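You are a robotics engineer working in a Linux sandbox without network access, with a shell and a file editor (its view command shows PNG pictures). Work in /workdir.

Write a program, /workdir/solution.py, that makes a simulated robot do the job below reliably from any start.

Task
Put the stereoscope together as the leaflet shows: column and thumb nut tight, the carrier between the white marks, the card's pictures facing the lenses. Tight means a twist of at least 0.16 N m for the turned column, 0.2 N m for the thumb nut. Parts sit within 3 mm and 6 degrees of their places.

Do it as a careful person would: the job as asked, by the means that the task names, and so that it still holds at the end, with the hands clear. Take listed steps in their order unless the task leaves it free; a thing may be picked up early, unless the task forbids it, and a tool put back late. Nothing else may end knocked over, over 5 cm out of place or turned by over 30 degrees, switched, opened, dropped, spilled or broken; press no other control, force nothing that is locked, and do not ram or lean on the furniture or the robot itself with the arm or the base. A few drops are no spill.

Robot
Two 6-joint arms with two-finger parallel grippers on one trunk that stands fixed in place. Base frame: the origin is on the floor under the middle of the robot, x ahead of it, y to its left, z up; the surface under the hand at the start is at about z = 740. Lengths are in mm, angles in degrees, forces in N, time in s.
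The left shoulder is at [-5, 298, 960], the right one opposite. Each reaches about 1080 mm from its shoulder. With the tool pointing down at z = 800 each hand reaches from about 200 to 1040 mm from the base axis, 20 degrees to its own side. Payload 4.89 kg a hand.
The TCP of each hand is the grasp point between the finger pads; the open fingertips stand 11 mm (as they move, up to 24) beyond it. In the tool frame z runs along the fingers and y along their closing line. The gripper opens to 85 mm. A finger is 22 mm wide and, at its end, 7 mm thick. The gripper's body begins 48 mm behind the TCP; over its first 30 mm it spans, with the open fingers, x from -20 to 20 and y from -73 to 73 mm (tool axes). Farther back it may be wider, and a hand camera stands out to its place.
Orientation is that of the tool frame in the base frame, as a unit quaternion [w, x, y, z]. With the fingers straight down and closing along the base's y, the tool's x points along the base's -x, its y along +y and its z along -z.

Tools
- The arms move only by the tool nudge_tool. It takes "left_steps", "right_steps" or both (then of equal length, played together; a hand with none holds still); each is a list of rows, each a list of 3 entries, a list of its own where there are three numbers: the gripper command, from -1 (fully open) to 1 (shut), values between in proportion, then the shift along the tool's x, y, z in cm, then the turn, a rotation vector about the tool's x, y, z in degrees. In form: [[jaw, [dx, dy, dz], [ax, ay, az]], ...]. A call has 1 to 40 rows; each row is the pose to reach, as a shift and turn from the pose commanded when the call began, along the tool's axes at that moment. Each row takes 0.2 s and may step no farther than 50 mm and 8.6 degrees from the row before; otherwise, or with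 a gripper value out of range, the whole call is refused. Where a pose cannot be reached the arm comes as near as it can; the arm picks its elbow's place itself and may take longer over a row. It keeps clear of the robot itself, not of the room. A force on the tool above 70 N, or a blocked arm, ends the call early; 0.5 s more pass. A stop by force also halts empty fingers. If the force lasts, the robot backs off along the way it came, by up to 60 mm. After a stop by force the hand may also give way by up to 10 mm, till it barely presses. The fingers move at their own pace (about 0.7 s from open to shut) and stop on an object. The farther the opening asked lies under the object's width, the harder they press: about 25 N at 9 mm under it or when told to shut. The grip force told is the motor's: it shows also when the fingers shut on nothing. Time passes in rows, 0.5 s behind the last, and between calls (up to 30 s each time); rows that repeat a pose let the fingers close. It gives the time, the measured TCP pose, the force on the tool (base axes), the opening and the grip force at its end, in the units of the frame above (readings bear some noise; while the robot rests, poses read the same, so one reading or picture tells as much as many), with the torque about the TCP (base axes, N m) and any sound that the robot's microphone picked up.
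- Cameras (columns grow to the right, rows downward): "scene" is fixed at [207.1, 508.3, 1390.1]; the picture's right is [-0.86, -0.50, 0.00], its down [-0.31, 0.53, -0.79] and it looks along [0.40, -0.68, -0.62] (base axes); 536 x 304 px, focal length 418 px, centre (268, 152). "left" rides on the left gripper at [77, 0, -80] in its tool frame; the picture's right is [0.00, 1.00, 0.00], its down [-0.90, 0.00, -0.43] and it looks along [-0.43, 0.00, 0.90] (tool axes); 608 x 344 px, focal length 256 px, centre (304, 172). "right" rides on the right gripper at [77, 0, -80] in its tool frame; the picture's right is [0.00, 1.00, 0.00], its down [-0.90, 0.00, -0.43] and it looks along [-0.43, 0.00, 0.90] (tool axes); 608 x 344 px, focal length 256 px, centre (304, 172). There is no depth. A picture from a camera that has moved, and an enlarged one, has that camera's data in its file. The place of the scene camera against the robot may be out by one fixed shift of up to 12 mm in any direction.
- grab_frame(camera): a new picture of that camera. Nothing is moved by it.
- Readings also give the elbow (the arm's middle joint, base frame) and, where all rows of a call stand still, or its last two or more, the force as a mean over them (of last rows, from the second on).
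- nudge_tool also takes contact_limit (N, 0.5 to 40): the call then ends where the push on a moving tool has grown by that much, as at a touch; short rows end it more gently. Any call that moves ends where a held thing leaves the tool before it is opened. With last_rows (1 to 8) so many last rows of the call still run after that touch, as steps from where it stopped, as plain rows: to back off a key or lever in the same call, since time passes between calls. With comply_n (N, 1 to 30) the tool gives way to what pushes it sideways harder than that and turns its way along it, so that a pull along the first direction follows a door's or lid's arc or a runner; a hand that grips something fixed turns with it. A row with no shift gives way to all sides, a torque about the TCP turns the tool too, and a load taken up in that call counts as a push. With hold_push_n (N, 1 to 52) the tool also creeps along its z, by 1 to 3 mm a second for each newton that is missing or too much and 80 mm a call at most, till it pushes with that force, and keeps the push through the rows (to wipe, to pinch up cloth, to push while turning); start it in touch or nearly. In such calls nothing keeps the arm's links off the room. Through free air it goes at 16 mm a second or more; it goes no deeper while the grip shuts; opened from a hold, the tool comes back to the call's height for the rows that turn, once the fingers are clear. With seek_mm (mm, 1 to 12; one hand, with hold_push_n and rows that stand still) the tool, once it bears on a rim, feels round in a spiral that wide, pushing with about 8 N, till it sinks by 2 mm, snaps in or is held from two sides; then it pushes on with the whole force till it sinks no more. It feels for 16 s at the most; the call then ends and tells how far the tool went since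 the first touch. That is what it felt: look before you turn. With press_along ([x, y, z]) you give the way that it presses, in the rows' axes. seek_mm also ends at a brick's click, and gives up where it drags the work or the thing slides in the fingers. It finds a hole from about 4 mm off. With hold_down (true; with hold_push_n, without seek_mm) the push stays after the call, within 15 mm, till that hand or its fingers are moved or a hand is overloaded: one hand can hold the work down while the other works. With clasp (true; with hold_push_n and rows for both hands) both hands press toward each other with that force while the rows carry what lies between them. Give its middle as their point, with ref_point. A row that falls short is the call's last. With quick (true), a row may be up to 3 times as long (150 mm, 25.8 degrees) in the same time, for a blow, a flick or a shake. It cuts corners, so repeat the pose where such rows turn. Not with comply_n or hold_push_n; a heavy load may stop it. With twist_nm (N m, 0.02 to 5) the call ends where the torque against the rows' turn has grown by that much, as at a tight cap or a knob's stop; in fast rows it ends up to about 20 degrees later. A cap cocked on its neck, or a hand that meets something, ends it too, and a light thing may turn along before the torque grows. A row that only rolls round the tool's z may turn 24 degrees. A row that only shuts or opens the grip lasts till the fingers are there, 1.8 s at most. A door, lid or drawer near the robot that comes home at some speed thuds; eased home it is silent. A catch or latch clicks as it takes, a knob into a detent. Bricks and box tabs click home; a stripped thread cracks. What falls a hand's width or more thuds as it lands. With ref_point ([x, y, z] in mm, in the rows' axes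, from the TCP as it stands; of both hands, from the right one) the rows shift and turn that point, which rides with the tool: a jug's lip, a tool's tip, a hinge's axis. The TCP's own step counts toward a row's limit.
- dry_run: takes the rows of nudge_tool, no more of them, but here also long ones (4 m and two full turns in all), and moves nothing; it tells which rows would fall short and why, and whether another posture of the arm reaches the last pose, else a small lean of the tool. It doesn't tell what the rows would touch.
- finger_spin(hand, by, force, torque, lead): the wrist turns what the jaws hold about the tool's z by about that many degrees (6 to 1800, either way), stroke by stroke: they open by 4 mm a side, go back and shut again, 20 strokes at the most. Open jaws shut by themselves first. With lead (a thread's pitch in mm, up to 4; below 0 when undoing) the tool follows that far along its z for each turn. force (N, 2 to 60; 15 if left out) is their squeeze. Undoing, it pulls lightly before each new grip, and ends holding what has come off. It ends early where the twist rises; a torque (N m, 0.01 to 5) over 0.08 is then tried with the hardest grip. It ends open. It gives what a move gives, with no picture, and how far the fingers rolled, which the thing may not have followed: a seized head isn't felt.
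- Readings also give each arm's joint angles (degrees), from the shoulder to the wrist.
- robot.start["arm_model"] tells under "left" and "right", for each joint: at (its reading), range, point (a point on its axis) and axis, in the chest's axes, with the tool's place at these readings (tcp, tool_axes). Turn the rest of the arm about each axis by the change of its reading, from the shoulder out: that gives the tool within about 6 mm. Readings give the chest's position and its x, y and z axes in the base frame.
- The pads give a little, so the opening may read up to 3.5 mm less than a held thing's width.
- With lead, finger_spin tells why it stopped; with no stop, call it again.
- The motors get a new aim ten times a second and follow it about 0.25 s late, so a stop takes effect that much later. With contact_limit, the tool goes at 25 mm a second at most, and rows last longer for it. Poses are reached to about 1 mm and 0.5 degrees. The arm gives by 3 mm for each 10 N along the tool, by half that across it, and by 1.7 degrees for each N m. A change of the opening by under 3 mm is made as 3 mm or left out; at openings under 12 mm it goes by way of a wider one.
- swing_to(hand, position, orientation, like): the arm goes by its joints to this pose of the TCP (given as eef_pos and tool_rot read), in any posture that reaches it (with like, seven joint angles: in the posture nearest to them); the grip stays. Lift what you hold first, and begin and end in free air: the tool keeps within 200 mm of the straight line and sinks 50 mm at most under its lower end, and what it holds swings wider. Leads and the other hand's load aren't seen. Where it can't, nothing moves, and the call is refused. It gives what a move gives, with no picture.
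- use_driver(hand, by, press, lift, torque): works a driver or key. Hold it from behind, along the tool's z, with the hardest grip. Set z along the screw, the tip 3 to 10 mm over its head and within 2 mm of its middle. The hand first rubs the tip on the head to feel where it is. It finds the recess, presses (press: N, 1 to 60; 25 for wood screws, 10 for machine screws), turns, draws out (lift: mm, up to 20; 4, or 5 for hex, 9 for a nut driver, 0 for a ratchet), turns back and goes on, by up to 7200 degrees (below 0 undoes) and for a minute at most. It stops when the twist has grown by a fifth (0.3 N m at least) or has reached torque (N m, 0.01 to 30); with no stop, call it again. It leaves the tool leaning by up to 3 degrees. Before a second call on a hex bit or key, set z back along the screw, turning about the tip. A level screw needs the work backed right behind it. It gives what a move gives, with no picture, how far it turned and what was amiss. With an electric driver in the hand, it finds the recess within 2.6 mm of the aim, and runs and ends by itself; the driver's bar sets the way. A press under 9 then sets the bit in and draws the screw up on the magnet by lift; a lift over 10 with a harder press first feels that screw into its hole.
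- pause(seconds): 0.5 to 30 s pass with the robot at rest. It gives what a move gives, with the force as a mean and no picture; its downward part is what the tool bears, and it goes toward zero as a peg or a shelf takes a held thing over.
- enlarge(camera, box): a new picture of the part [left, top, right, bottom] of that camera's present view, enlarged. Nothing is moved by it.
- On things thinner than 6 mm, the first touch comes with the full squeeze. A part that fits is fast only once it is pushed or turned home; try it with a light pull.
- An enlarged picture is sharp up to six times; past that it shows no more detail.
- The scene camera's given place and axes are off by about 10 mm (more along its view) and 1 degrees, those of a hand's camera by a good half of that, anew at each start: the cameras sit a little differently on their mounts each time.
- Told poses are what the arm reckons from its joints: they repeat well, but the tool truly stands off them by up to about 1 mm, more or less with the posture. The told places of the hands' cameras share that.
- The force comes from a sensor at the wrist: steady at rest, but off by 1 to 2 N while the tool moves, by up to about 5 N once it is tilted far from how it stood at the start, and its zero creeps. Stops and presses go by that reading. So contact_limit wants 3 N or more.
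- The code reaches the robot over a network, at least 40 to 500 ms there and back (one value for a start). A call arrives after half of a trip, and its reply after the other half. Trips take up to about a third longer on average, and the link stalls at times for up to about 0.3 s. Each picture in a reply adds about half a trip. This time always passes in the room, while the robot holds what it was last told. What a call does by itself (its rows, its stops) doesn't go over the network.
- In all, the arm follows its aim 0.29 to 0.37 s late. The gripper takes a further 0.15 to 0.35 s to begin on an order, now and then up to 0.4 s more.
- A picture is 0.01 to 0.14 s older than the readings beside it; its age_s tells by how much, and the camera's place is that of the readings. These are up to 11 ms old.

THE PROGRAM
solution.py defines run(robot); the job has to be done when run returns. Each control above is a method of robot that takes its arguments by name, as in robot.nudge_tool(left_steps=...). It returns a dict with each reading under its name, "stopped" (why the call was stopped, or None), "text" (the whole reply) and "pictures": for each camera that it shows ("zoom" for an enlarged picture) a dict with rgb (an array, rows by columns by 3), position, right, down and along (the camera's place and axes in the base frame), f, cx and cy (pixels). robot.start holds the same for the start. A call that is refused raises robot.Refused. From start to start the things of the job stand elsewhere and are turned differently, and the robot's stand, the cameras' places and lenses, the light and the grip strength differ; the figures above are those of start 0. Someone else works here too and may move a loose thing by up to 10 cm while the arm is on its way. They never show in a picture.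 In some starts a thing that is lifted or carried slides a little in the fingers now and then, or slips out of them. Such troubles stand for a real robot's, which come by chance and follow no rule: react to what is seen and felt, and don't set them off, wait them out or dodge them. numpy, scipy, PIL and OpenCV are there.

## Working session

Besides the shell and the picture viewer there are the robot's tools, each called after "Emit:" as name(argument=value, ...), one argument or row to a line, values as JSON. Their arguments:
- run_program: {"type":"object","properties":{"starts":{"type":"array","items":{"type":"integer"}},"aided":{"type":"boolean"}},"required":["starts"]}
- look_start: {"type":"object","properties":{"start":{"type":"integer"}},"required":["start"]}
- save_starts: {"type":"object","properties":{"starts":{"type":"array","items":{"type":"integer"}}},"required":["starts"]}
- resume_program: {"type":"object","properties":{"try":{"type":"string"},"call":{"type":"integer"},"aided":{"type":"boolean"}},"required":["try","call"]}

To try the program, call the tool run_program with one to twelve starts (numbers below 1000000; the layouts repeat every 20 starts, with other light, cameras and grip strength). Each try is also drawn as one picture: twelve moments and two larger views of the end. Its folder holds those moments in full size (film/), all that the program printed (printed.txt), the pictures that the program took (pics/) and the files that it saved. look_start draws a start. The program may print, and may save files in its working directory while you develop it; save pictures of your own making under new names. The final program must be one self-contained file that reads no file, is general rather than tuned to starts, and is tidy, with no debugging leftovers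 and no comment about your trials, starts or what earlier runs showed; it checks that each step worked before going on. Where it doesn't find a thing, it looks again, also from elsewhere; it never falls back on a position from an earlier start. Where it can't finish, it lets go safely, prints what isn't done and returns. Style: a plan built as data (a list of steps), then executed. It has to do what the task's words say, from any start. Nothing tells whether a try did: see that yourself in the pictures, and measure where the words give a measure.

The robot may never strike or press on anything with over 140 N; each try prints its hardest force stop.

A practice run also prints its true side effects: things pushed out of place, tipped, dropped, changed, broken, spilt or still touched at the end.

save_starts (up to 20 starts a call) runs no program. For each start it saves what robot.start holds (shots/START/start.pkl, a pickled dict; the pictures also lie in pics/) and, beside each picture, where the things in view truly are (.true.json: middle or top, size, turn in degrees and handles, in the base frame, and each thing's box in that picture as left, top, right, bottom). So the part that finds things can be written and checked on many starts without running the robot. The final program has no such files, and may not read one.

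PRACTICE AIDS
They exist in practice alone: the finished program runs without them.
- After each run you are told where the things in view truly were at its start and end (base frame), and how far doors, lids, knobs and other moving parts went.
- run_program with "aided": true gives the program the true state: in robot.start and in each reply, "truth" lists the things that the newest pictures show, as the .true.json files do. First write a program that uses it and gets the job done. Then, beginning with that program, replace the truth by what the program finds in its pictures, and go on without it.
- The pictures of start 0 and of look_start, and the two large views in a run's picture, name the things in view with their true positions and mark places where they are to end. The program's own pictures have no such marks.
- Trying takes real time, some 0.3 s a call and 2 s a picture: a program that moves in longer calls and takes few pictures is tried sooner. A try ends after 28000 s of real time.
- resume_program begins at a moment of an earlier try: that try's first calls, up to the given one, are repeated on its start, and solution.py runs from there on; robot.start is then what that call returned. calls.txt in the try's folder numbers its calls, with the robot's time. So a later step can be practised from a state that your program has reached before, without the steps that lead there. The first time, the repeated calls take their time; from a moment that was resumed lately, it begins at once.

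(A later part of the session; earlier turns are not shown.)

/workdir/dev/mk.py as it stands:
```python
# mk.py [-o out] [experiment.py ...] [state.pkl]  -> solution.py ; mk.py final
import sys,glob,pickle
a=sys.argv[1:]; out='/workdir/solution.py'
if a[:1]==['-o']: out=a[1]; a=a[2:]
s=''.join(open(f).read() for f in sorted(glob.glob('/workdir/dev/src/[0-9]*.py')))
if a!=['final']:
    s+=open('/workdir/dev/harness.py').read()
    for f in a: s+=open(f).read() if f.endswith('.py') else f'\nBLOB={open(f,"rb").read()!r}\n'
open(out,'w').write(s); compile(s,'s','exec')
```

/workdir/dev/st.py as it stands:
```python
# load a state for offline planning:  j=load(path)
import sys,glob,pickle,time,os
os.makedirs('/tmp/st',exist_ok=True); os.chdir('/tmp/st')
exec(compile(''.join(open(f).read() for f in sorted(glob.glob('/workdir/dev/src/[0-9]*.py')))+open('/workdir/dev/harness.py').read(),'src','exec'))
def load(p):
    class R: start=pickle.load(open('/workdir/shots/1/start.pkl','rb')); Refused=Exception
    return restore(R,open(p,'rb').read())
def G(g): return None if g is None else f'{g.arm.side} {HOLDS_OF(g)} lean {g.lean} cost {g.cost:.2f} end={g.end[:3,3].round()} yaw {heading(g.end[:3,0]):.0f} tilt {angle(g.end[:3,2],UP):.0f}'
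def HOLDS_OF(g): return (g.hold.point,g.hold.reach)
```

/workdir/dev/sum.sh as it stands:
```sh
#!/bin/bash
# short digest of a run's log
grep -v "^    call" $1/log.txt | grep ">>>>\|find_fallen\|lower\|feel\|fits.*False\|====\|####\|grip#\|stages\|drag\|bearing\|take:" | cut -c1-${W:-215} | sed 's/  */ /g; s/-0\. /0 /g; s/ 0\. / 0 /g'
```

```bash
cd /workdir; W=200 dev/sum.sh runs/038_start106; echo "DROP_PLAN={'nut':1,'hood':1,'board':1,'lens 1':1,'lens 2':1,'fin':1,'carrier':1}" > /tmp/dp.py; python3 dev/mk.py /tmp/dp.py dev/e13.py
```

```text
===== rail t 275.2 call 107
 choose_bearing: 0.0 
 stages: 33 [(90, 0), (120, 0), (150, 0), (180, 0), (-150, 0), (-120, 0), (-60, 0), (-30, 0), (0, 0), (30, 0), (60, 0), (90, 55), (90, 55), (120, 55), (120, 55), (150, 55), (150, 55), (180, 55), (180
 take: right (60, -10, 6) reach 5 lean 90 cost 3.32 opening 12.2 share 0.58 TRUE-in-tool=[49.2 4.5 29.1] est=[49.4 5. 29.2] T14/90 est14/90 
 grip#18 rail share=0.82/0.58 change=[0 0 0. 0 0 -0.] seen-grip=[ 0 0 -0.3 0 -0.2 0 ] TRUE-in-tool=[49.8 4.4 29.3] est=[49.4 5. 29.2] T0/55 est0/55
 lower: 0.5 [ 0.4 -0.7 0 0.2 -0.1 0 ] 
 find_fallen: rail e=0.66 c=0.59 at=[ 441.1 -280.6 739.9] yaw=-0.0 tilt=0.1 ERR=[ 1.1 1.4 -0.1] T0/0 
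===== rail t 339.9 call 143
 choose_bearing: 0.0 
 take: right (12, 0, 8) reach 5.5 lean 0 cost 0.25 opening 32.0 share 0.85 TRUE-in-tool=[ 1.2 -0.6 15. ] est=[ 1.5 0 15. ] T0/0 est0/0 
 grip#23 rail share=0.83/0.85 change=[0 0 -5.1 0 -0.1 0.1] seen-grip=[-0.3 0 0.1 0 -0.3 0 ] TRUE-in-tool=[ 1.4 -1. 19.6] est=[ 1.5 0 20.1] T0/0 est0/0
 lower: -0.5 [ 0.6 0.2 -0.5 0.3 0 0.1] 
#### The stereoscope is put together.
```

Emit:
run_program(
  starts=[123,128],
  aided=true,
)

```text
start 123: the program ran to its end; ended at 1295 s after 498 calls; force stops 0; side effects: none; picture: runs/039_start123/film.png
truly, at the start (base frame, mm): iron foot middle [620.0, -138.0, 759.0], turned -173.0 degrees; slide rail middle [805.0, -185.0, 751.0], turned -94.0 degrees; eye hood middle [405.0, 22.0, 771.0], turned 138.0 degrees; lens board middle [601.0, -28.0, 777.0], turned 91.0 degrees; framed lens middle [650.0, -341.0, 779.0], turned -5.0 degrees; framed lens middle [643.0, -431.0, 779.0], turned -5.0 degrees; dividing fin middle [629.0, 55.0, 770.0], turned 24.0 degrees; card carrier middle [735.0, 98.0, 769.0], turned -5.0 degrees; stereo card middle [716.0, -392.0, 790.0], turned -5.0 degrees; turned column middle [485.0, -239.0, 799.0], turned -104.0 degrees; thumb nut middle [619.0, -238.0, 747.0], turned 64.0 degrees; slotted holder middle [681.0, -389.0, 748.0], turned -95.0 degrees; new wheel middle [555.0, 325.0, 764.0], turned -90.0 degrees
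truly, at the end (base frame, mm): iron foot middle [620.0, -138.0, 759.0], turned -173.0 degrees; slide rail middle [610.0, -137.0, 871.0], turned 174.0 degrees; eye hood middle [738.0, -151.0, 903.0], turned 173.0 degrees; lens board middle [797.0, -282.0, 749.0], turned 180.0 degrees; framed lens middle [650.0, -341.0, 779.0], turned -5.0 degrees; framed lens middle [643.0, -431.0, 779.0], turned -5.0 degrees; dividing fin middle [634.0, 93.0, 747.0], turned 17.0 degrees; card carrier middle [735.0, 98.0, 769.0], turned -5.0 degrees; stereo card middle [716.0, -392.0, 790.0], turned -5.0 degrees; turned column middle [620.0, -138.0, 825.0], turned 61.0 degrees; thumb nut middle [620.0, -138.0, 879.0], turned -146.0 degrees; new wheel middle [555.0, 325.0, 764.0], turned -90.0 degrees
rail: the right arm was stopped (stopped in row 5 (right hand): the held thing left the tool; the commanded pose is now the measured one)
nut: the right arm was stopped (stopped in row 6 (right hand): the held thing left the tool; the commanded pose is now the measured one)
hood: the hood was dropped
board: the right arm was stopped (stopped in row 6 (right hand): the held thing left the tool; the commanded pose is now the measured one)
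board: the board was dropped
board: there is no free way for the right arm
Not done: board, lens 1, lens 2, fin, carrier, card

start 128: the program ran to its end; ended at 1216 s after 479 calls; force stops 0; side effects: none; picture: runs/039_start128/film.png
truly, at the start (base frame, mm): iron foot middle [787.0, -195.0, 759.0], turned 48.0 degrees; slide rail middle [918.0, -179.0, 751.0], turned -92.0 degrees; eye hood middle [605.0, 52.0, 771.0], turned 105.0 degrees; lens board middle [623.0, -123.0, 777.0], turned -67.0 degrees; framed lens middle [741.0, -373.0, 779.0], turned -20.0 degrees; framed lens middle [711.0, -457.0, 779.0], turned -20.0 degrees; dividing fin middle [784.0, -70.0, 770.0], turned -95.0 degrees; card carrier middle [781.0, 99.0, 769.0], turned -21.0 degrees; stereo card middle [792.0, -439.0, 790.0], turned -20.0 degrees; turned column middle [619.0, -314.0, 799.0], turned -122.0 degrees; thumb nut middle [571.0, -397.0, 747.0], turned -72.0 degrees; new wheel middle [655.0, 325.0, 764.0], turned -90.0 degrees; peg board middle [730.0, 325.0, 752.0], turned -90.0 degrees; corroded wheel middle [805.0, 325.0, 764.0], turned -90.0 degrees
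truly, at the end (base frame, mm): iron foot middle [786.0, -196.0, 759.0], turned 47.0 degrees; slide rail middle [795.0, -191.0, 871.0], turned 30.0 degrees; eye hood middle [684.0, -256.0, 903.0], turned 33.0 degrees; lens board middle [704.0, -54.0, 749.0], turned 33.0 degrees; framed lens middle [741.0, -373.0, 779.0], turned -20.0 degrees; framed lens middle [711.0, -457.0, 779.0], turned -20.0 degrees; dividing fin middle [784.0, -70.0, 770.0], turned -95.0 degrees; card carrier middle [781.0, 99.0, 769.0], turned -21.0 degrees; stereo card middle [792.0, -439.0, 790.0], turned -20.0 degrees; turned column middle [786.0, -196.0, 825.0], turned 60.0 degrees; thumb nut middle [786.0, -196.0, 879.0], turned 113.0 degrees
nut: the nut was dropped
hood: the hood was dropped
hood: the right arm was stopped (stopped in row 7 (right hand): the held thing left the tool; the commanded pose is now the measured one)
board: the right arm was stopped (stopped in row 8 (right hand): the held thing left the tool; the commanded pose is now the measured one)
board: the board was dropped
board: the board is not on the rail
Not done: board, lens 1, lens 2, fin, carrier, card
```

```bash
cd /workdir; W=210 dev/sum.sh runs/039_start123; echo; W=210 dev/sum.sh runs/039_start128
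```

```text
===== column t 41.4 call 23
 take: right (0, 0, 75) reach 18 lean 0 cost 0.01 opening 29.2 share 0.73 TRUE-in-tool=[ 0.4 0.1 21.9] est=[ 0.4 0 21.9] T-104/0 est15/0 
 grip#6 column share=0.78/0.73 change=[ 0 0 0 0 0 0.] seen-grip=[-0.1 -0.1 -1.2 -0.1 0.8 0 ] TRUE-in-tool=[-0.1 -0.1 22.8] est=[ 0.4 0 21.9] T55/0 est174/0
 lower: 4.0 [ 0.1 0.2 4. 0 0.1 0 ] 
===== rail t 154.0 call 62
 choose_bearing: 180.0 cpu=23.2
 take: right (12, 0, 8) reach 5.5 lean 0 cost 0.50 opening 32.0 share 0.30 TRUE-in-tool=[-1.5 -0.2 15.2] est=[-2.1 0 15.2] T-94/0 est86/0 
 grip#15 rail share=0.65/0.30 change=[0 0 0 0 0 -0.] seen-grip=[-0.1 -0.1 1.5 0 0.7 0.1] TRUE-in-tool=[ -1. 4.6 186.2] est=[-2.1 0 15.2] T-94/0 est86/0
#### rail: the right arm was stopped (stopped in row 5 (right hand): the held thing left the tool; the commanded pose is now the measured one)
 find_fallen: rail e=0.78 c=0.77 at=[ 810.7 -175. 741.4] yaw=-94.5 tilt=0.1 ERR=[0.9 0 1.5] T-94/0 
===== rail t 230.2 call 97
 choose_bearing: 180.0 cpu=20.9
 take: right (12, 0, 8) reach 3 lean 0 cost 0.41 opening 32.0 share 0.85 TRUE-in-tool=[-1.7 0.2 17.4] est=[-1.7 0 17.4] T-94/0 est-94/0 
 grip#20 rail share=0.84/0.85 change=[ 0 0. 0 0. 0 -0.] seen-grip=[ 0.1 0 0.9 0 0.4 0 ] TRUE-in-tool=[-1.4 -0.1 17.3] est=[-1.7 0 17.4] T180/0 est180/0
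 lower: 0.1 [ 0.7 0.1 0.1 -0.1 0.4 -0.1] 
===== nut t 313.6 call 126
 take: right (0, 0, 9) reach 5.5 lean 0 cost 0.16 opening 26.9 share 0.89 TRUE-in-tool=[ 0.9 0.8 20.2] est=[ 0.2 0 20.2] T64/1 est15/0 
 grip#28 nut share=0.89/0.89 change=[0 0 0 0. 0 -0.] seen-grip=[ 1.1 0 -0.2 0.2 -1.2 -0.1] TRUE-in-tool=[ -3. 0.1 197.6] est=[ 0.2 0 20.2] T75/0 est15/0
#### nut: the right arm was stopped (stopped in row 6 (right hand): the held thing left the tool; the commanded pose is now the measured one)
 find_fallen: nut e=0.76 c=0.53 at=[ 622.9 -235.5 740.7] yaw=-15.0 tilt=0.0 ERR=[0.9 0.5 0.7] T75/0 
===== nut t 368.7 call 161
 take: right (0, 0, 9) reach 5.5 lean 0 cost 0.46 opening 26.9 share 0.89 TRUE-in-tool=[ 0.2 0.3 20.5] est=[0 0 20.5] T75/0 est14/0 
 grip#33 nut share=0.88/0.89 change=[0 0 0 0. 0 -0.] seen-grip=[ 1.2 0 -0.2 0 -1.3 0 ] TRUE-in-tool=[-0.4 -0.3 20.1] est=[0 0 20.5] T-125/0 est174/0
 lower: 7.6 [ 0.2 0.3 7.6 -0.2 0 0.2] 
===== hood t 529.3 call 224
 take: right (0, 0, 60) reach 26 lean 0 cost 0.13 opening 46.5 share 0.63 TRUE-in-tool=[ 0.7 0.9 24.4] est=[ 0.5 0 24.7] T138/0 est138/0 
>>>> DROP hood row 13/19 [ 669. -143. 917.]
 grip#41 hood share=0.63/0.63 change=[0 0 0. 0 0 0.] seen-grip=[-0.1 0.2 0.8 0.4 0 -0.2] TRUE-in-tool=[-68.6 112. 196.6] est=[ 0.5 0 24.7] T137/13 est163/0
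#### hood: the hood was dropped
 find_fallen: board e=0.61 c=0.46 at=[601.5 -10.1 752.4] yaw=-82.7 tilt=93.3 ERR=[ 0.2 -0.2 1.3] T-88/93 cpu=35.8
 find_fallen: fin e=0.73 c=0.60 at=[626.7 111. 749.8] yaw=-174.0 tilt=80.4 ERR=[ 0.8 -0.4 0.8] T6/80 cpu=17.2
 find_fallen: hood e=0.67 c=0.66 at=[588.3 -38.7 746.4] yaw=137.0 tilt=12.9 ERR=[0.9 0.1 1.4] T137/13 cpu=34.7
===== hood t 713.9 call 284
 take: right (0, 0, 60) reach 14 lean 12 cost 0.78 opening 46.7 share 0.73 TRUE-in-tool=[-6. -0.2 36.7] est=[-5.8 0 35.8] T137/13 est137/13 
 grip#46 hood share=0.75/0.73 change=[0 0 0 0. 0 -0.] seen-grip=[-0.2 0.7 -0.5 0.8 0.2 0.1] TRUE-in-tool=[-6.6 -0.5 37. ] est=[-5.8 0 35.8] T174/1 est174/0
 lower: 1.8 [-0.2 -0.4 1.8 -0.1 -0.2 -0.2] 
===== board t 794.9 call 312
 stages: 2 [(90, 93), (-135, 93)] cpu=2.5
 take: right (0, 0, 44) reach 5.5 lean 90 cost 1.39 opening 34.7 share 0.72 TRUE-in-tool=[ 1.6 0.5 17.7] est=[ 1.6 0 17.6] T-88/93 est-89/93 
 grip#53 board share=0.74/0.72 change=[ 0 0 0 0 0 0.] seen-grip=[-0.4 0 -0.3 0.1 -0.1 0.1] TRUE-in-tool=[-22.7 -8.5 206. ] est=[ 1.6 0 17.6] T102/86 est-86/93
#### board: the right arm was stopped (stopped in row 6 (right hand): the held thing left the tool; the commanded pose is now the measured one)
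 find_fallen: board e=0.72 c=0.53 at=[615.7 4.2 751.2] yaw=103.3 tilt=85.8 ERR=[ 0.1 -0.7 0.9] T102/86 cpu=18.0
===== board t 889.6 call 351
 stages: 6 [(90, 0), (120, 0), (150, 0), (180, 0), (-150, 0), (-120, 0)] 
 take: right (0, 0, 44) reach 5.5 lean 45 cost 2.83 opening 34.7 share 0.84 TRUE-in-tool=[-0.2 0.3 23.1] est=[-0.4 0 22.6] T99/86 est100/86 
 grip#57 board share=0.83/0.84 change=[ 0 0 0 0 0 -0.] seen-grip=[-0.2 0 -0.4 0.1 1. 0 ] TRUE-in-tool=[-0.1 -0.3 22.5] est=[-0.4 0 22.6] T-60/0 est-60/0
 lower: 0.5 [-0.4 -0.3 0.5 -0.1 0.2 0 ] 
===== board t 952.4 call 371
 take: right (0, 0, 69) reach 5 lean 0 cost 0.27 opening 14.0 share 0.76 TRUE-in-tool=[ 0.4 0.5 51.3] est=[-0.2 0 51.3] T-60/0 est120/0 
>>>> DROP board row 20/23 [ 792. -185. 917.]
 grip#62 board share=0.77/0.76 change=[0 0 0. 0 0. 0.] seen-grip=[ 0.1 -0.2 0.3 -0.2 -0.1 0 ] TRUE-in-tool=[ 1.7 -36.7 240.6] est=[-0.2 0 51.3] T-1/66 est173/0
#### board: the board was dropped
 find_fallen: board e=0.74 c=0.68 at=[ 795.5 -191.1 750.2] yaw=0.1 tilt=66.5 ERR=[ 0.4 -0.3 0 ] T-1/66 cpu=21.7
===== board t 1058.6 call 417
 stages: 8 [(90, 93), (135, 93), (180, 93), (-135, 93), (-90, 93), (-45, 93), (0, 93), (45, 93)] cpu=3.5
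 drag: right at [ 830. -192. 797.] z [ 0 0. -1.] way [-19.51 -98.08 0 ] 
 find_fallen: board e=0.74 c=0.65 at=[ 771.7 -224.9 752. ] yaw=-179.9 tilt=93.2 ERR=[ 0.6 -0.3 0.9] T179/93 cpu=12.1
===== board t 1164.0 call 451
 stages: 8 [(90, 93), (135, 93), (180, 93), (-135, 93), (-90, 93), (-45, 93), (0, 93), (45, 93)] cpu=3.2
 drag: right at [ 809. -227. 780.] z [ 0 0. -1.] way [-11.71 -58.85 0 ] 
 find_fallen: board e=0.73 c=0.62 at=[ 760.4 -282.5 752.5] yaw=176.9 tilt=92.4 ERR=[ 1.4 -0.7 1.9] T180/93 
===== board t 1222.7 call 476
 stages: 2 [(90, 93), (-135, 93)] cpu=2.3
 take: right (0, 0, 44) reach 5.5 lean 90 cost 1.60 opening 34.7 share 0.79 TRUE-in-tool=[ 2.3 0.2 18. ] est=[ 1.7 0 17.9] T180/93 est174/93 
 grip#66 board share=0.81/0.79 change=[ 0 0. 0 0. 0 -0.] seen-grip=[-0.8 0.1 -0.4 0.1 0.1 -0.6] TRUE-in-tool=[ 1.8 0.1 17.8] est=[ 1.7 0 17.9] T180/93 est174/93
#### board: there is no free way for the right arm
 grip#67 board share=0.81/0.79 change=[ 0 0. 0 0. 0 -0.] seen-grip=[-0.8 0.1 -0.4 0.1 0.1 -0.6] TRUE-in-tool=[ 1.5 0.7 17.9] est=[ 1.7 0 17.9] T-172/93 est-178/93
 lower: 0.3 [-0.3 0.3 0.3 -0.1 0.1 0.3] 
#### Not done: board, lens 1, lens 2, fin, carrier, card

===== column t 44.8 call 23
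 take: right (0, 0, 75) reach 18 lean 0 cost 0.00 opening 29.3 share 0.83 TRUE-in-tool=[ 0.6 0 21.5] est=[ 0.1 0 21.5] T-122/0 est-14/0 
 grip#6 column share=0.83/0.83 change=[ 0 0. 0 0 0. 0.] seen-grip=[ 0.3 -0.3 -1.1 -0.2 0.3 0 ] TRUE-in-tool=[-0.5 0.1 22.1] est=[ 0.1 0 21.5] T59/0 est167/0
 lower: 3.9 [-0.2 0.1 3.9 0.1 0 -0.5] 
===== rail t 169.8 call 67
 choose_bearing: 40.0 cpu=23.7
 take: right (12, 0, 8) reach 5.5 lean 0 cost 0.52 opening 31.9 share 0.82 TRUE-in-tool=[ 2.9 0.1 14.9] est=[ 2.2 0 14.9] T-92/0 est-92/0 
 grip#14 rail share=0.84/0.82 change=[0 0 0. 0 0. -0.] seen-grip=[-0.4 0.1 -0.1 0 -0.1 -0.1] TRUE-in-tool=[ 2.4 0.2 14.6] est=[ 2.2 0 14.9] T40/0 est40/0
 lower: 0.2 [0 -0.1 0.2 -0.1 0.1 0.2] 
===== nut t 249.7 call 92
 take: right (0, 0, 9) reach 5.5 lean 0 cost 0.15 opening 26.8 share 0.89 TRUE-in-tool=[0 0.2 20.1] est=[ 0.2 0 20.1] T-72/1 est-13/0 
>>>> DROP nut row 7/31 [ 619. -376. 859.]
 grip#22 nut share=0.89/0.89 change=[0 0 0. 0 0 -0.] seen-grip=[ 1.5 0 -0.8 -0.3 -0.7 0 ] TRUE-in-tool=[ 32.3 -0.4 138.9] est=[ 0.2 0 20.1] T-44/0 est23/0
#### nut: the nut was dropped
 find_fallen: nut e=0.76 c=0.64 at=[ 590.3 -389.2 739.9] yaw=-15.1 tilt=0.0 ERR=[ 0.3 -0.2 -0.1] T-44/0 
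===== nut t 316.5 call 129
 take: right (0, 0, 9) reach 5.5 lean 0 cost 0.45 opening 26.8 share 0.90 TRUE-in-tool=[ 0.5 0.2 20.4] est=[0 0 20.4] T-44/1 est-15/0 
 grip#27 nut share=0.88/0.90 change=[ 0 0 0 0. 0 -0.] seen-grip=[ 1.4 -0.1 -1. -0.1 -0.7 0 ] TRUE-in-tool=[-0.6 -0.3 20.2] est=[0 0 20.4] T138/0 est167/0
 lower: 7.6 [-0.3 -0.2 7.6 -0.3 0 0.4] 
===== hood t 501.4 call 204
 take: right (0, 0, 60) reach 26 lean 0 cost 0.09 opening 46.4 share 0.74 TRUE-in-tool=[ 0 0.2 24.5] est=[0 0 24.8] T105/0 est105/0 
>>>> DROP hood row 4/16 [604. -12. 858.]
 grip#35 hood share=0.74/0.74 change=[ 0 0 0 0. 0 0.] seen-grip=[-0.1 -0.4 0.6 -0.2 0 -0.1] TRUE-in-tool=[ -5.2 64. 142.7] est=[0 0 24.8] T105/0 est94/0
#### hood: the hood was dropped
 find_fallen: hood e=0.76 c=0.61 at=[605.3 51.9 740.4] yaw=104.9 tilt=0.1 ERR=[ 0.3 -0.1 0.2] T105/0 
===== hood t 572.8 call 242
 take: right (0, 0, 60) reach 14 lean 0 cost 0.29 opening 46.9 share 0.67 TRUE-in-tool=[-0.5 -0.3 36.5] est=[ 0.2 0 36.8] T105/0 est105/0 
 grip#40 hood share=0.67/0.67 change=[0 0 0. 0 0 -0.] seen-grip=[-0.3 -0.4 0.2 0.9 0.2 -0.1] TRUE-in-tool=[-60.4 -25.9 159.9] est=[ 0.2 0 36.8] T154/83 est93/0
#### hood: the right arm was stopped (stopped in row 7 (right hand): the held thing left the tool; the commanded pose is now the measured one)
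 find_fallen: board e=0.82 c=0.51 at=[ 627.5 -134.1 751.6] yaw=111.1 tilt=93.0 ERR=[ 0.4 -0.3 0.6] T112/93 
 find_fallen: hood e=0.80 c=0.59 at=[641.3 -23.9 761.7] yaw=145.1 tilt=87.9 ERR=[ 0.3 0.4 -0.1] T160/90 
===== hood t 655.3 call 278
 stages: 12 [(90, 0), (120, 0), (150, 0), (180, 0), (-150, 0), (-120, 0), (-90, 0), (-60, 0), (-30, 0), (0, 0), (30, 0), (60, 0)] cpu=2.5
 take: right (23.5, 58.5, 37) reach 8 lean 52 cost 2.94 opening 5.5 share 0.78 TRUE-in-tool=[-10.9 58.4 36. ] est=[-9.9 58.5 39. ] T-102/91 est87/90 
 grip#44 hood share=0.43/0.78 change=[0. 0 0. 0 0. 0.] seen-grip=[ 0.1 -1.1 2.5 -1.5 1. 0.2] TRUE-in-tool=[-9.6 59.2 34.8] est=[-9.9 58.5 39. ] T153/2 est150/0
 lower: -1.2 [-0.2 -0.2 -1.2 -0.1 0.4 0 ] 
===== hood t 733.2 call 299
 take: right (0, 0, 60) reach 26 lean 0 cost 0.42 opening 46.4 share 0.71 TRUE-in-tool=[ 0.4 -0.5 24.6] est=[-0.2 0 24.8] T155/0 est155/0 
 grip#50 hood share=0.65/0.71 change=[ -0.4 1.9 -22.2 1.7 0.3 -0.2] seen-grip=[-0.1 -0.2 0.4 -0.4 0 -0.1] TRUE-in-tool=[ 0.7 -0.9 46.3] est=[ 0.6 -0.2 47. ] T35/1 est35/2
 lower: 0.0 [ 0 -0.4 0 0. -0.2 0.2] 
===== board t 796.5 call 328
 stages: 8 [(90, 93), (135, 93), (180, 93), (-135, 93), (-90, 93), (-45, 93), (0, 93), (45, 93)] cpu=10.3
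 drag: right at [ 642. -168. 781.] z [-0.43 -0.25 -0.87] way [-83.15 55.56 0 ] 
 find_fallen: board e=0.84 c=0.49 at=[545.8 -79.3 751.2] yaw=118.2 tilt=92.5 ERR=[ 0.1 -0.4 0.6] T113/93 
===== board t 858.2 call 353
 stages: 7 [(90, 93), (135, 93), (180, 93), (-135, 93), (-90, 93), (-45, 93), (0, 93)] cpu=5.7
 take: right (0, 0, 44) reach 5.5 lean 90 cost 1.48 opening 34.8 share 0.91 TRUE-in-tool=[ 1.7 -0.9 17.7] est=[ 1.5 0 17.6] T113/93 est109/93 
 grip#57 board share=0.90/0.91 change=[0 0 0 0 0 0.] seen-grip=[ 0.1 0 0. 0.1 0.2 -0.1] TRUE-in-tool=[-6.6 5.2 58.2] est=[ 1.5 0 17.6] T146/93 est165/93
#### board: the right arm was stopped (stopped in row 8 (right hand): the held thing left the tool; the commanded pose is now the measured one)
 find_fallen: board e=0.79 c=0.48 at=[522.3 -92.7 751.5] yaw=151.8 tilt=93.0 ERR=[ 0 -0.2 0.5] T146/93 
===== board t 943.8 call 385
 stages: 7 [(90, 93), (135, 93), (180, 93), (-135, 93), (-90, 93), (-45, 93), (0, 93)] cpu=5.9
 take: right (0, 0, 44) reach 5.5 lean 90 cost 1.67 opening 34.8 share 0.88 TRUE-in-tool=[ 1.1 -0.1 17.5] est=[ 1.1 0 17.4] T146/93 est149/93 
 grip#61 board share=0.88/0.88 change=[ 2.3 0 0.2 0 -2. -0.7] seen-grip=[-0.1 0 -0.1 0.1 0.2 0.1] TRUE-in-tool=[ 1.4 0.3 18.4] est=[ 0.9 0 18.4] T-140/91 est-136/91
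 lower: 0.4 [-0.4 -0.2 0.1 -0.1 0.3 -0.1] 
===== board t 1018.4 call 406
 stages: 6 [(90, 0), (120, 0), (150, 0), (180, 0), (-150, 0), (-120, 0)] 
 take: right (0, 0, 44) reach 5.5 lean 45 cost 2.90 opening 34.8 share 0.89 TRUE-in-tool=[-0.7 0.2 22.6] est=[-0.6 0 22.6] T-180/93 est-177/93 
 grip#65 board share=0.89/0.89 change=[0 0 0. 0 0 0.] seen-grip=[-0.2 0 -0.2 -0.1 1.1 -0.1] TRUE-in-tool=[-0.5 -0.3 22.8] est=[-0.6 0 22.6] T60/0 est60/0
 lower: 0.4 [-0.6 -0.1 0.4 0.1 0.2 0 ] 
===== board t 1066.0 call 427
 take: right (0, 0, 69) reach 5 lean 0 cost 0.27 opening 14.1 share 0.81 TRUE-in-tool=[ 0.3 0.5 51.4] est=[ 0 0. 51.4] T60/0 est60/0 
>>>> DROP board row 16/22 [ 814. -280. 1007.]
 grip#70 board share=0.83/0.81 change=[0. 0 0. 0 0. 0.] seen-grip=[ 0.1 0 -0.5 -0.3 0 -0.1] TRUE-in-tool=[ 75.6 -35.7 186.2] est=[ 0 0. 51.4] T40/0 est36/0
#### board: the board was dropped
 find_fallen: board e=0.67 c=0.50 at=[ 740.8 -238.9 872. ] yaw=40.0 tilt=0.0 ERR=[ 36.8 -184.9 160. ] T33/93 cpu=27.9
===== board t 1169.0 call 470
#### board: the board is not on the rail
#### Not done: board, lens 1, lens 2, fin, carrier, card
```

View /workdir/runs/039_start123/film.png

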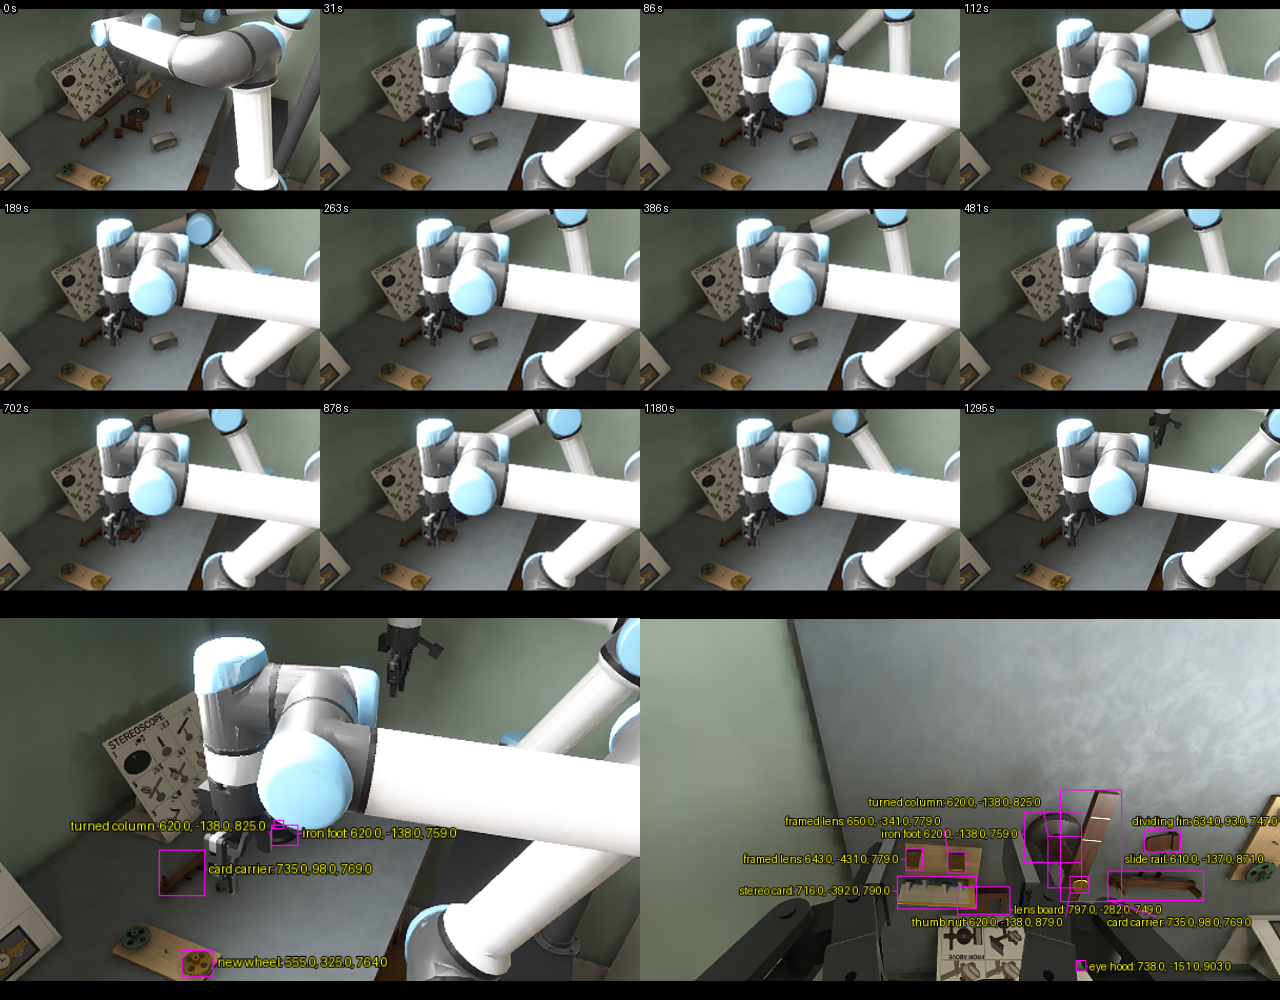

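View /workdir/runs/039_start128/film.png

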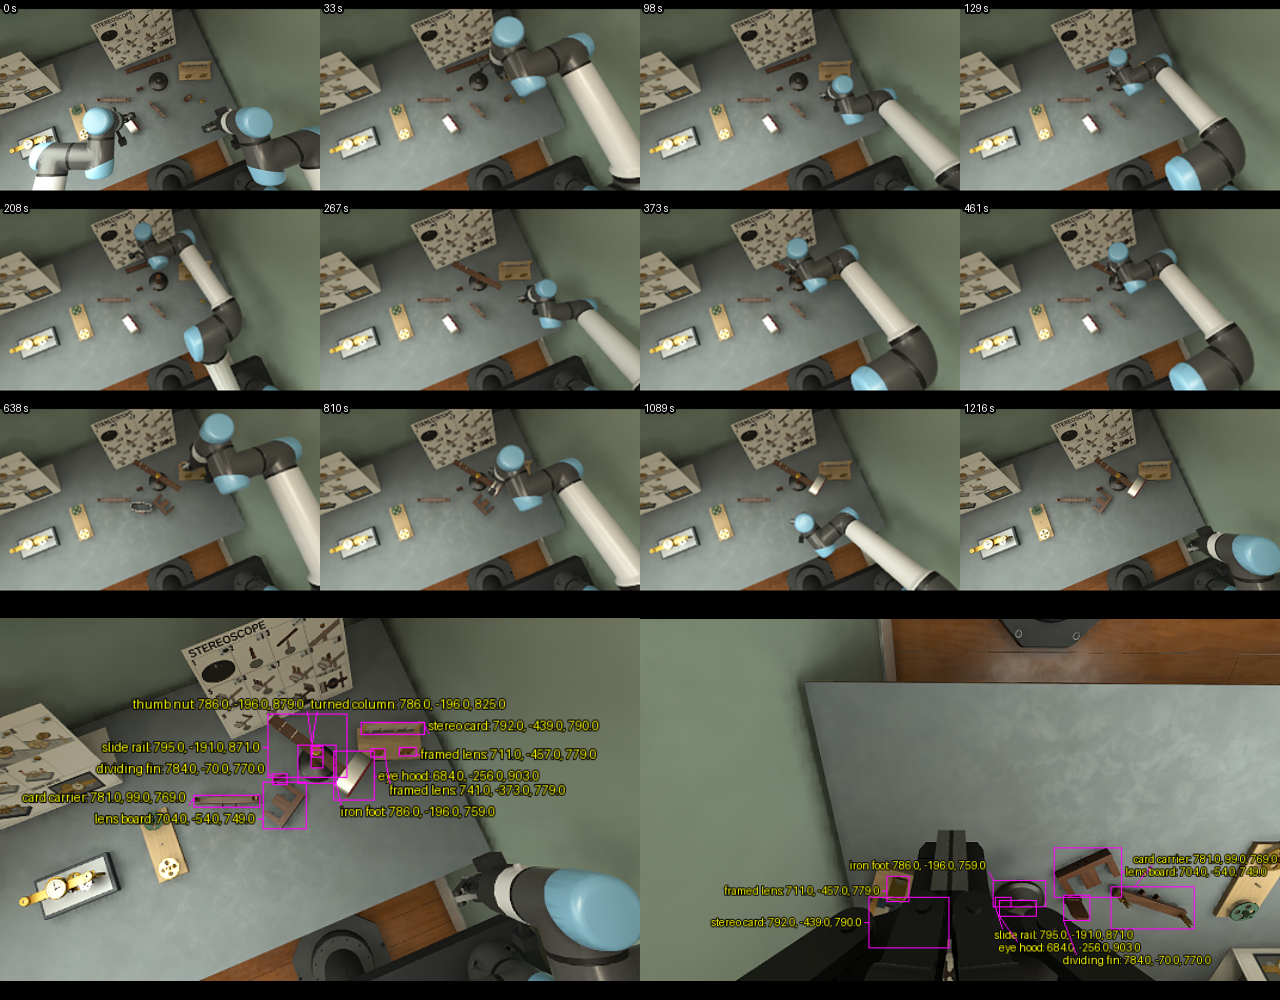

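```bash
cd /workdir; awk '/board was dropped/{f=1} f' runs/039_start128/log.txt | grep -v "^    call" | grep -i "board\|####\|survey" | cut -c1-200 | head -70; ls runs/039_start123/state*
```

```text
#### board: the board was dropped
  examine board n=8 e=0.11 c=0.18 d=[ 1.5 -1.8  0.1 -0.  -0.   3.9] at=[ 816.3 -280.7  740.1] yaw=39.5 tilt=0.0 ERR=[  75.3  -41.7 -131.9] T40/0
  examine board n=8 e=0.18 c=0.29 d=[-0.4 -0.6 -0.7  0.  -0.  -0.6] at=[ 689.4 -437.5  739.3] yaw=-18.6 tilt=0.0 ERR=[ -51.6 -198.5 -132.7] T40/0
  examine board n=8 e=0.20 c=0.31 d=[ 0.3  2.2 -1.2  0.  -0.  -2. ] at=[ 705.9 -393.   738.8] yaw=-20.0 tilt=0.0 ERR=[ -35.1 -154.  -133.2] T40/0
  examine board n=8 e=0.41 c=0.25 d=[-1.4  1.1  1.2 -0.   0.1 -2.1] at=[316.6   5.  741.2] yaw=-0.1 tilt=0.1 ERR=[-424.4  244.  -130.8] T40/0
  examine board n=8 e=0.37 c=0.27 d=[-1.   7.6  1.7  0.4  0.6 -1.3] at=[ 326.2 -135.6  752.1] yaw=18.7 tilt=93.8 ERR=[-451.8  103.7 -159.4] T40/0
  examine board n=8 e=0.25 c=0.22 d=[-0.6 -0.9  2.1  0.1  0.7 -0. ] at=[ 325.8 -325.1  751.6] yaw=0.1 tilt=93.9 ERR=[-452.1  -86.1 -159.9] T40/0
  examine board n=8 e=0.25 c=0.22 d=[-0.5  2.5  2.1 -0.   0.3  0.2] at=[ 325.8 -310.5  751.6] yaw=-2.5 tilt=93.5 ERR=[-452.1  -71.5 -159.7] T40/0
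  examine board n=8 e=0.67 c=0.50 d=[-0.5 -1.8 -0.   0.  -0.  -2. ] at=[ 740.8 -238.9  872. ] yaw=40.0 tilt=0.0 ERR=[  36.8 -184.9  160. ] T33/93
  examine board n=8 e=0.25 c=0.51 d=[ 3.  10.  -1.5  5.  -0.6  4.1] at=[ 804.1 -400.4  758.5] yaw=-19.7 tilt=18.1 ERR=[  88.8 -344.9   44.7] T33/93
  examine board n=8 e=0.26 c=0.49 d=[ 1.5  2.   4.1  0.  -0.6  0.3] at=[ 794.9 -421.3  763.5] yaw=-19.7 tilt=17.6 ERR=[  80.4 -363.5   49.7] T33/93
  examine board n=8 e=0.38 c=0.51 d=[-1.5  0.8  2.   1.5  3.4 -0.1] at=[ 741.  -237.8  876.6] yaw=39.9 tilt=13.7 ERR=[  31.  -190.2  163.5] T33/93
  examine board n=8 e=0.41 c=0.55 d=[-0.6 -0.1 -1.4 -0.5 -0.1 -0. ] at=[ 746.6 -245.9  881.6] yaw=-140.0 tilt=10.0 ERR=[  38.5 -186.9  169. ] T33/93
  examine board n=8 e=0.36 c=0.59 d=[ 1.7 -1.8  1.5 -0.3 -3.5 -0.2] at=[ 743.3 -240.1  876. ] yaw=-140.2 tilt=13.5 ERR=[  32.8 -191.9  163. ] T33/93
  examine board n=8 e=0.18 c=0.50 d=[ 2.2  3.3 -4.2  1.4  0.   0.6] at=[ 796.4 -390.4  757.1] yaw=160.7 tilt=34.1 ERR=[  73.2 -328.6   38.8] T33/93
  examine board n=8 e=0.19 c=0.50 d=[-0.5 -0.7 -2.7  0.9 -1.   0.6] at=[ 790.1 -405.2  759.9] yaw=160.7 tilt=33.1 ERR=[  67.3 -343.7   41.9] T33/93
  examine board n=8 e=0.19 c=0.52 d=[-2.5 -1.9 -4.  -1.7  0.5  0.9] at=[ 793.6 -398.   757.1] yaw=-19.0 tilt=33.6 ERR=[  70.7 -336.    39. ] T33/93
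  examine board n=8 e=0.21 c=0.51 d=[-1.1  0.5 -3.7  1.4  2.1 -0.7] at=[ 777.7 -417.5  773.9] yaw=-25.4 tilt=19.7 ERR=[  80.  -352.8   59.7] T33/93
  find_fallen: board e=0.67 c=0.50 at=[ 740.8 -238.9  872. ] yaw=40.0 tilt=0.0 ERR=[  36.8 -184.9  160. ] T33/93 cpu=27.9
  survey: wall -578.0 mount [ 2.44  3.04  8.   -0.31  0.53 -0.04] cpu=51.5
===== board t 1169.0 call 470
  examine#72 board n=2 e=0.10 c=0.24 d=[-0.3 -0.3 -0.1  0.   0.1  0.5] at=[ 712.6 -239.4  871.9] yaw=30.6 tilt=0.1 ERR=[   8.6 -185.4  159.9] T33/93
  examine#73 board n=2 e=0.14 c=0.29 d=[-8.7  0.6  2.7 -0.9 -1.  -1.2] at=[ 733.8 -244.1  874.7] yaw=38.9 tilt=1.3 ERR=[  28.9 -190.   162.7] T33/93
  examine#74 board n=2 e=0.14 c=0.18 d=[-1.3 -0.3  0.2  0.1 -0.  -1.8] at=[ 711.8 -239.9  872.2] yaw=28.4 tilt=0.1 ERR=[   7.8 -185.9  160.2] T33/93
  examine#75 board n=2 e=0.11 c=0.27 d=[-1.3 -2.1  1.9 -2.   1.  -0.2] at=[ 741.2 -241.3  873.9] yaw=39.8 tilt=2.2 ERR=[  36.8 -186.   161.9] T33/93
#### board: the board is not on the rail
#### Not done: board, lens 1, lens 2, fin, carrier, card
runs/039_start123/state_023_column.pkl
runs/039_start123/state_062_rail.pkl
runs/039_start123/state_080_trouble.pkl
runs/039_start123/state_097_rail.pkl
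runs/039_start123/state_126_nut.pkl
runs/039_start123/state_144_trouble.pkl
runs/039_start123/state_161_nut.pkl
runs/039_start123/state_224_hood.pkl
runs/039_start123/state_243_trouble.pkl
runs/039_start123/state_284_hood.pkl
runs/039_start123/state_312_board.pkl
runs/039_start123/state_325_trouble.pkl
runs/039_start123/state_351_board.pkl
runs/039_start123/state_371_board.pkl
runs/039_start123/state_392_trouble.pkl
runs/039_start123/state_417_board.pkl
runs/039_start123/state_451_board.pkl
runs/039_start123/state_476_board.pkl
runs/039_start123/state_489_trouble.pkl
```

```bash
cd /workdir; cat dev/t7.py dev/t9.py dev/m.py; awk '/===== board t 1222/{f=1} f' runs/039_start123/log.txt | cut -c1-200 | head -50
```

```text
exec(open('/workdir/dev/tools.py').read())
import re
def runview(run,call):
    T=pickle.load(open(f'/workdir/runs/{run}/tcps.pkl','rb')); side,tool,op,mp,tab=T[call]; m=Mount(); m.pose,m.table=mp,tab
    f=sorted((f for f in glob.glob(f'/workdir/runs/{run}/pics/*.png') if '/000_' not in f),key=lambda f:int(f.rsplit('/',1)[1].split('_')[0]))[list(T).index(call)-len(T)]
    v=View(loadpic(f[:-4]),tool[:3,3],m); v.screens=[Body(finger_shape(round(op)),v.tool)]; return v
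def flip(b): return replace(b,pose=b.pose@shift(*b.shape.middle)@turn(x=180)@shift(*-b.shape.middle))
if __name__=='__main__':
  for run in ('023_start41','024_start42','025_start42','027_start47','028_start41'):
    try:
        st=pickle.load(open(glob.glob(f'/workdir/runs/{run}/state_*_nut.pkl')[0],'rb')); c0=st['count'][1]
    except IndexError: continue
    T=pickle.load(open(f'/workdir/runs/{run}/tcps.pkl','rb')); b=Body(SHAPES['nut'],st['bodies']['nut'][1],'nut')
    for c in [c for c in T if c>c0][2:6]:
        v=runview(run,c); out=[]
        for q in (replace(b),flip(b)):
            e=locate(q,[v],STANDING,8); out.append((round(e,2),round(colour_share(q,[v]),2)))
        print(run,c,out)
  for s in SURVEYS[:10]:
    V,d=survey(s); b=truths(s).get('nut')
    if b: print(s,[round(locate(q,V,STANDING,5),2) for q in (replace(b),flip(b))])
# offline replay of surveys of run 035
exec(open('/workdir/dev/st.py').read())
exec(open('/workdir/dev/t7.py').read().split("import re")[1].split("if __name__")[0])
import json
def loadpic(path):
    d=json.load(open(path+'.json')); d['rgb']=np.array(Image.open(path+'.png').convert('RGB')); return d
R='035_start60'
def replay(state,name,calls,close,fix={}):
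    j=load(f'/workdir/runs/{R}/{state}'); j.handled=name
    for k,p in fix.items(): j.bodies[k].pose=p
    q=[runview(R,c) for c in calls]
    j.travel=lambda *a:None; j.right.set_fingers=lambda o:None; j.right.mount=q[0].mount
    def pic(*a):
        if not q: raise Trouble('no more pictures')
        return q.pop(0)
    j.picture=pic
    j.look_round=lambda *a,**k:[runview(R,c) for c in close]
    t=time.time()
    try: j.survey()
    except Trouble as e: print(e)
    print(name,_at(j.bodies[name]),round(time.time()-t))
    return j
L1=shift(623,-354,756)@turn(z=27); FIN=shift(560,-76,872)@turn(z=108)
w=sys.argv[1]
if w=='0': replay('state_254_droppedlens1.pkl','lens 1',range(257,272,2),[])
if w=='1': replay('state_331_droppedfin.pkl','fin',range(334,349,2),[],{'lens 1':L1})
if w=='2': replay('state_373_droppedboard.pkl','board',range(376,391,2),[401,403,405,407],{'lens 1':L1,'fin':FIN})
import sys
from PIL import Image
R=sys.argv[1]; ims=[Image.open(f'{R}/fit{int(n):03d}.jpg' if n.isdigit() else f'{R}/{n}').convert('RGB').resize((608,344)) for n in sys.argv[2:]]
c=2 if len(ims)>1 else 1
M=Image.new('RGB',(608*c,344*((len(ims)+c-1)//c)))
for i,im in enumerate(ims): M.paste(im,(608*(i%c),344*(i//c)))
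M.save('/workdir/dev/t.png')
===== board t 1222.7 call 476
  stages: 2 [(90, 93), (-135, 93)] cpu=2.3
    call477 t=1248.3 r  {'quick': True} pos=[797.1, -268.7, 860.8] F=[-0.6, -0.1, -0.1] T=0.02 o=0.0  
  examine#63 board n=1 e=0.76 c=0.63 d=[-0.6  0.  -1.   0.2 -0.  -0.4] at=[ 759.7 -282.4  751.9] yaw=-172.4 tilt=93.2 ERR=[ 0.6 -0.8  0.8] T180/93
    call479 t=1252.6 r  {'quick': True} pos=[803.0, -282.3, 835.5] F=[-0.7, -0.7, -0.1] T=0.04 o=0.0  
    call480 t=1254.2 r  {} pos=[803.0, -282.2, 835.6] F=[-0.8, -0.4, -0.2] T=0.03 o=49.2  
  confirm#64 board n=2 0.78 last=0.80 d=[-0.1  0.1  0.1 -0.   0.   0.3] at=[ 759.8 -282.3  751.9] yaw=-178.2 tilt=93.2 ERR=[ 0.7 -0.7  0.9] T180/93
    call482 t=1259.5 r  {'contact_limit': 5} pos=[799.0, -282.2, 766.0] F=[-1.0, -0.7, -0.2] T=0.04 o=49.2  
    call483 t=1261.2 r  {} pos=[799.3, -282.4, 766.7] F=[-0.9, -0.5, 0.1] T=0.02 o=49.2  
  confirm#65 board n=3 0.77 last=0.79 d=[ 0.5  0.  -0.   0.  -0.2  0. ] at=[ 759.7 -282.3  751.5] yaw=-178.9 tilt=93.0 ERR=[ 0.6 -0.7  0.6] T180/93
    call485 t=1263.3 r pause {'seconds': 0.8} pos=[799.3, -282.3, 766.7] F=[-0.7, -0.4, 0.2] T=0.01 o=49.2  
  weigh: -0.18 
    call486 t=1265.5 r  {} pos=[799.4, -282.3, 766.8] F=[-0.4, -0.3, 0.7] T=0.01 o=34.7  
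  take: right (0, 0, 44) reach 5.5 lean 90 cost 1.60 opening 34.7 share 0.79 TRUE-in-tool=[ 2.3  0.2 18. ] est=[ 1.7  0.  17.9] T180/93 est174/93 
    call488 t=1267.7 r  {} pos=[799.8, -282.3, 796.9] F=[-0.8, -0.5, -1.6] T=0.01 o=34.7  
    call489 t=1269.2 r pause {'seconds': 0.8} pos=[799.8, -282.2, 796.7] F=[-0.7, -0.3, -1.6] T=0.01 o=34.7  
  weigh: 1.6 
  grip#66 board share=0.81/0.79 change=[ 0.  0.  0.  0. -0. -0.] seen-grip=[-0.8  0.1 -0.4  0.1  0.1 -0.6] TRUE-in-tool=[ 1.8  0.1 17.8] est=[ 1.7  0.  17.9] T180/93 est174/93
#### board: there is no free way for the right arm
    call490 t=1274.9 r  {} pos=[799.8, -281.9, 866.9] F=[-0.9, -0.3, -1.7] T=0.01 o=34.7  
    call491 t=1276.8 r  {'quick': False} pos=[799.5, -282.7, 811.8] F=[-1.1, -0.2, -0.2] T=0.03 o=34.7  
  grip#67 board share=0.81/0.79 change=[ 0.  0.  0.  0. -0. -0.] seen-grip=[-0.8  0.1 -0.4  0.1  0.1 -0.6] TRUE-in-tool=[ 1.5  0.7 17.9] est=[ 1.7  0.  17.9] T-172/93 est-178/93
    call493 t=1278.9 r  {'quick': False, 'contact_limit': 6} pos=[799.5, -282.5, 806.8] F=[-0.7, -0.5, -0.2] T=0.04 o=34.7  
    call494 t=1282.2 r  {'contact_limit': 5} pos=[799.5, -282.3, 776.7] F=[-0.9, -0.6, -0.6] T=0.02 o=34.7  
    call495 t=1286.2 r  {'contact_limit': 3.5} pos=[799.7, -282.4, 767.0] F=[-0.7, -0.2, 0.5] T=0.03 o=34.7 stopped in row 16 (right hand): the force on the tool changed by as much as was asked; the 
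  lower: 0.3 [-0.3  0.3  0.3 -0.1  0.1  0.3] 
    call496 t=1287.6 r  {} pos=[799.7, -282.3, 767.0] F=[-1.1, -0.4, 0.1] T=0.03 o=48.8  
    call497 t=1289.7 r  {} pos=[803.6, -282.9, 837.0] F=[-1.4, -0.4, -1.0] T=0.01 o=48.8  
    call498 t=1294.7 r  {'quick': True} pos=[379.6, -336.9, 1129.9] F=[-0.5, 0.1, -0.4] T=0.01 o=48.8  
#### Not done: board, lens 1, lens 2, fin, carrier, card
```

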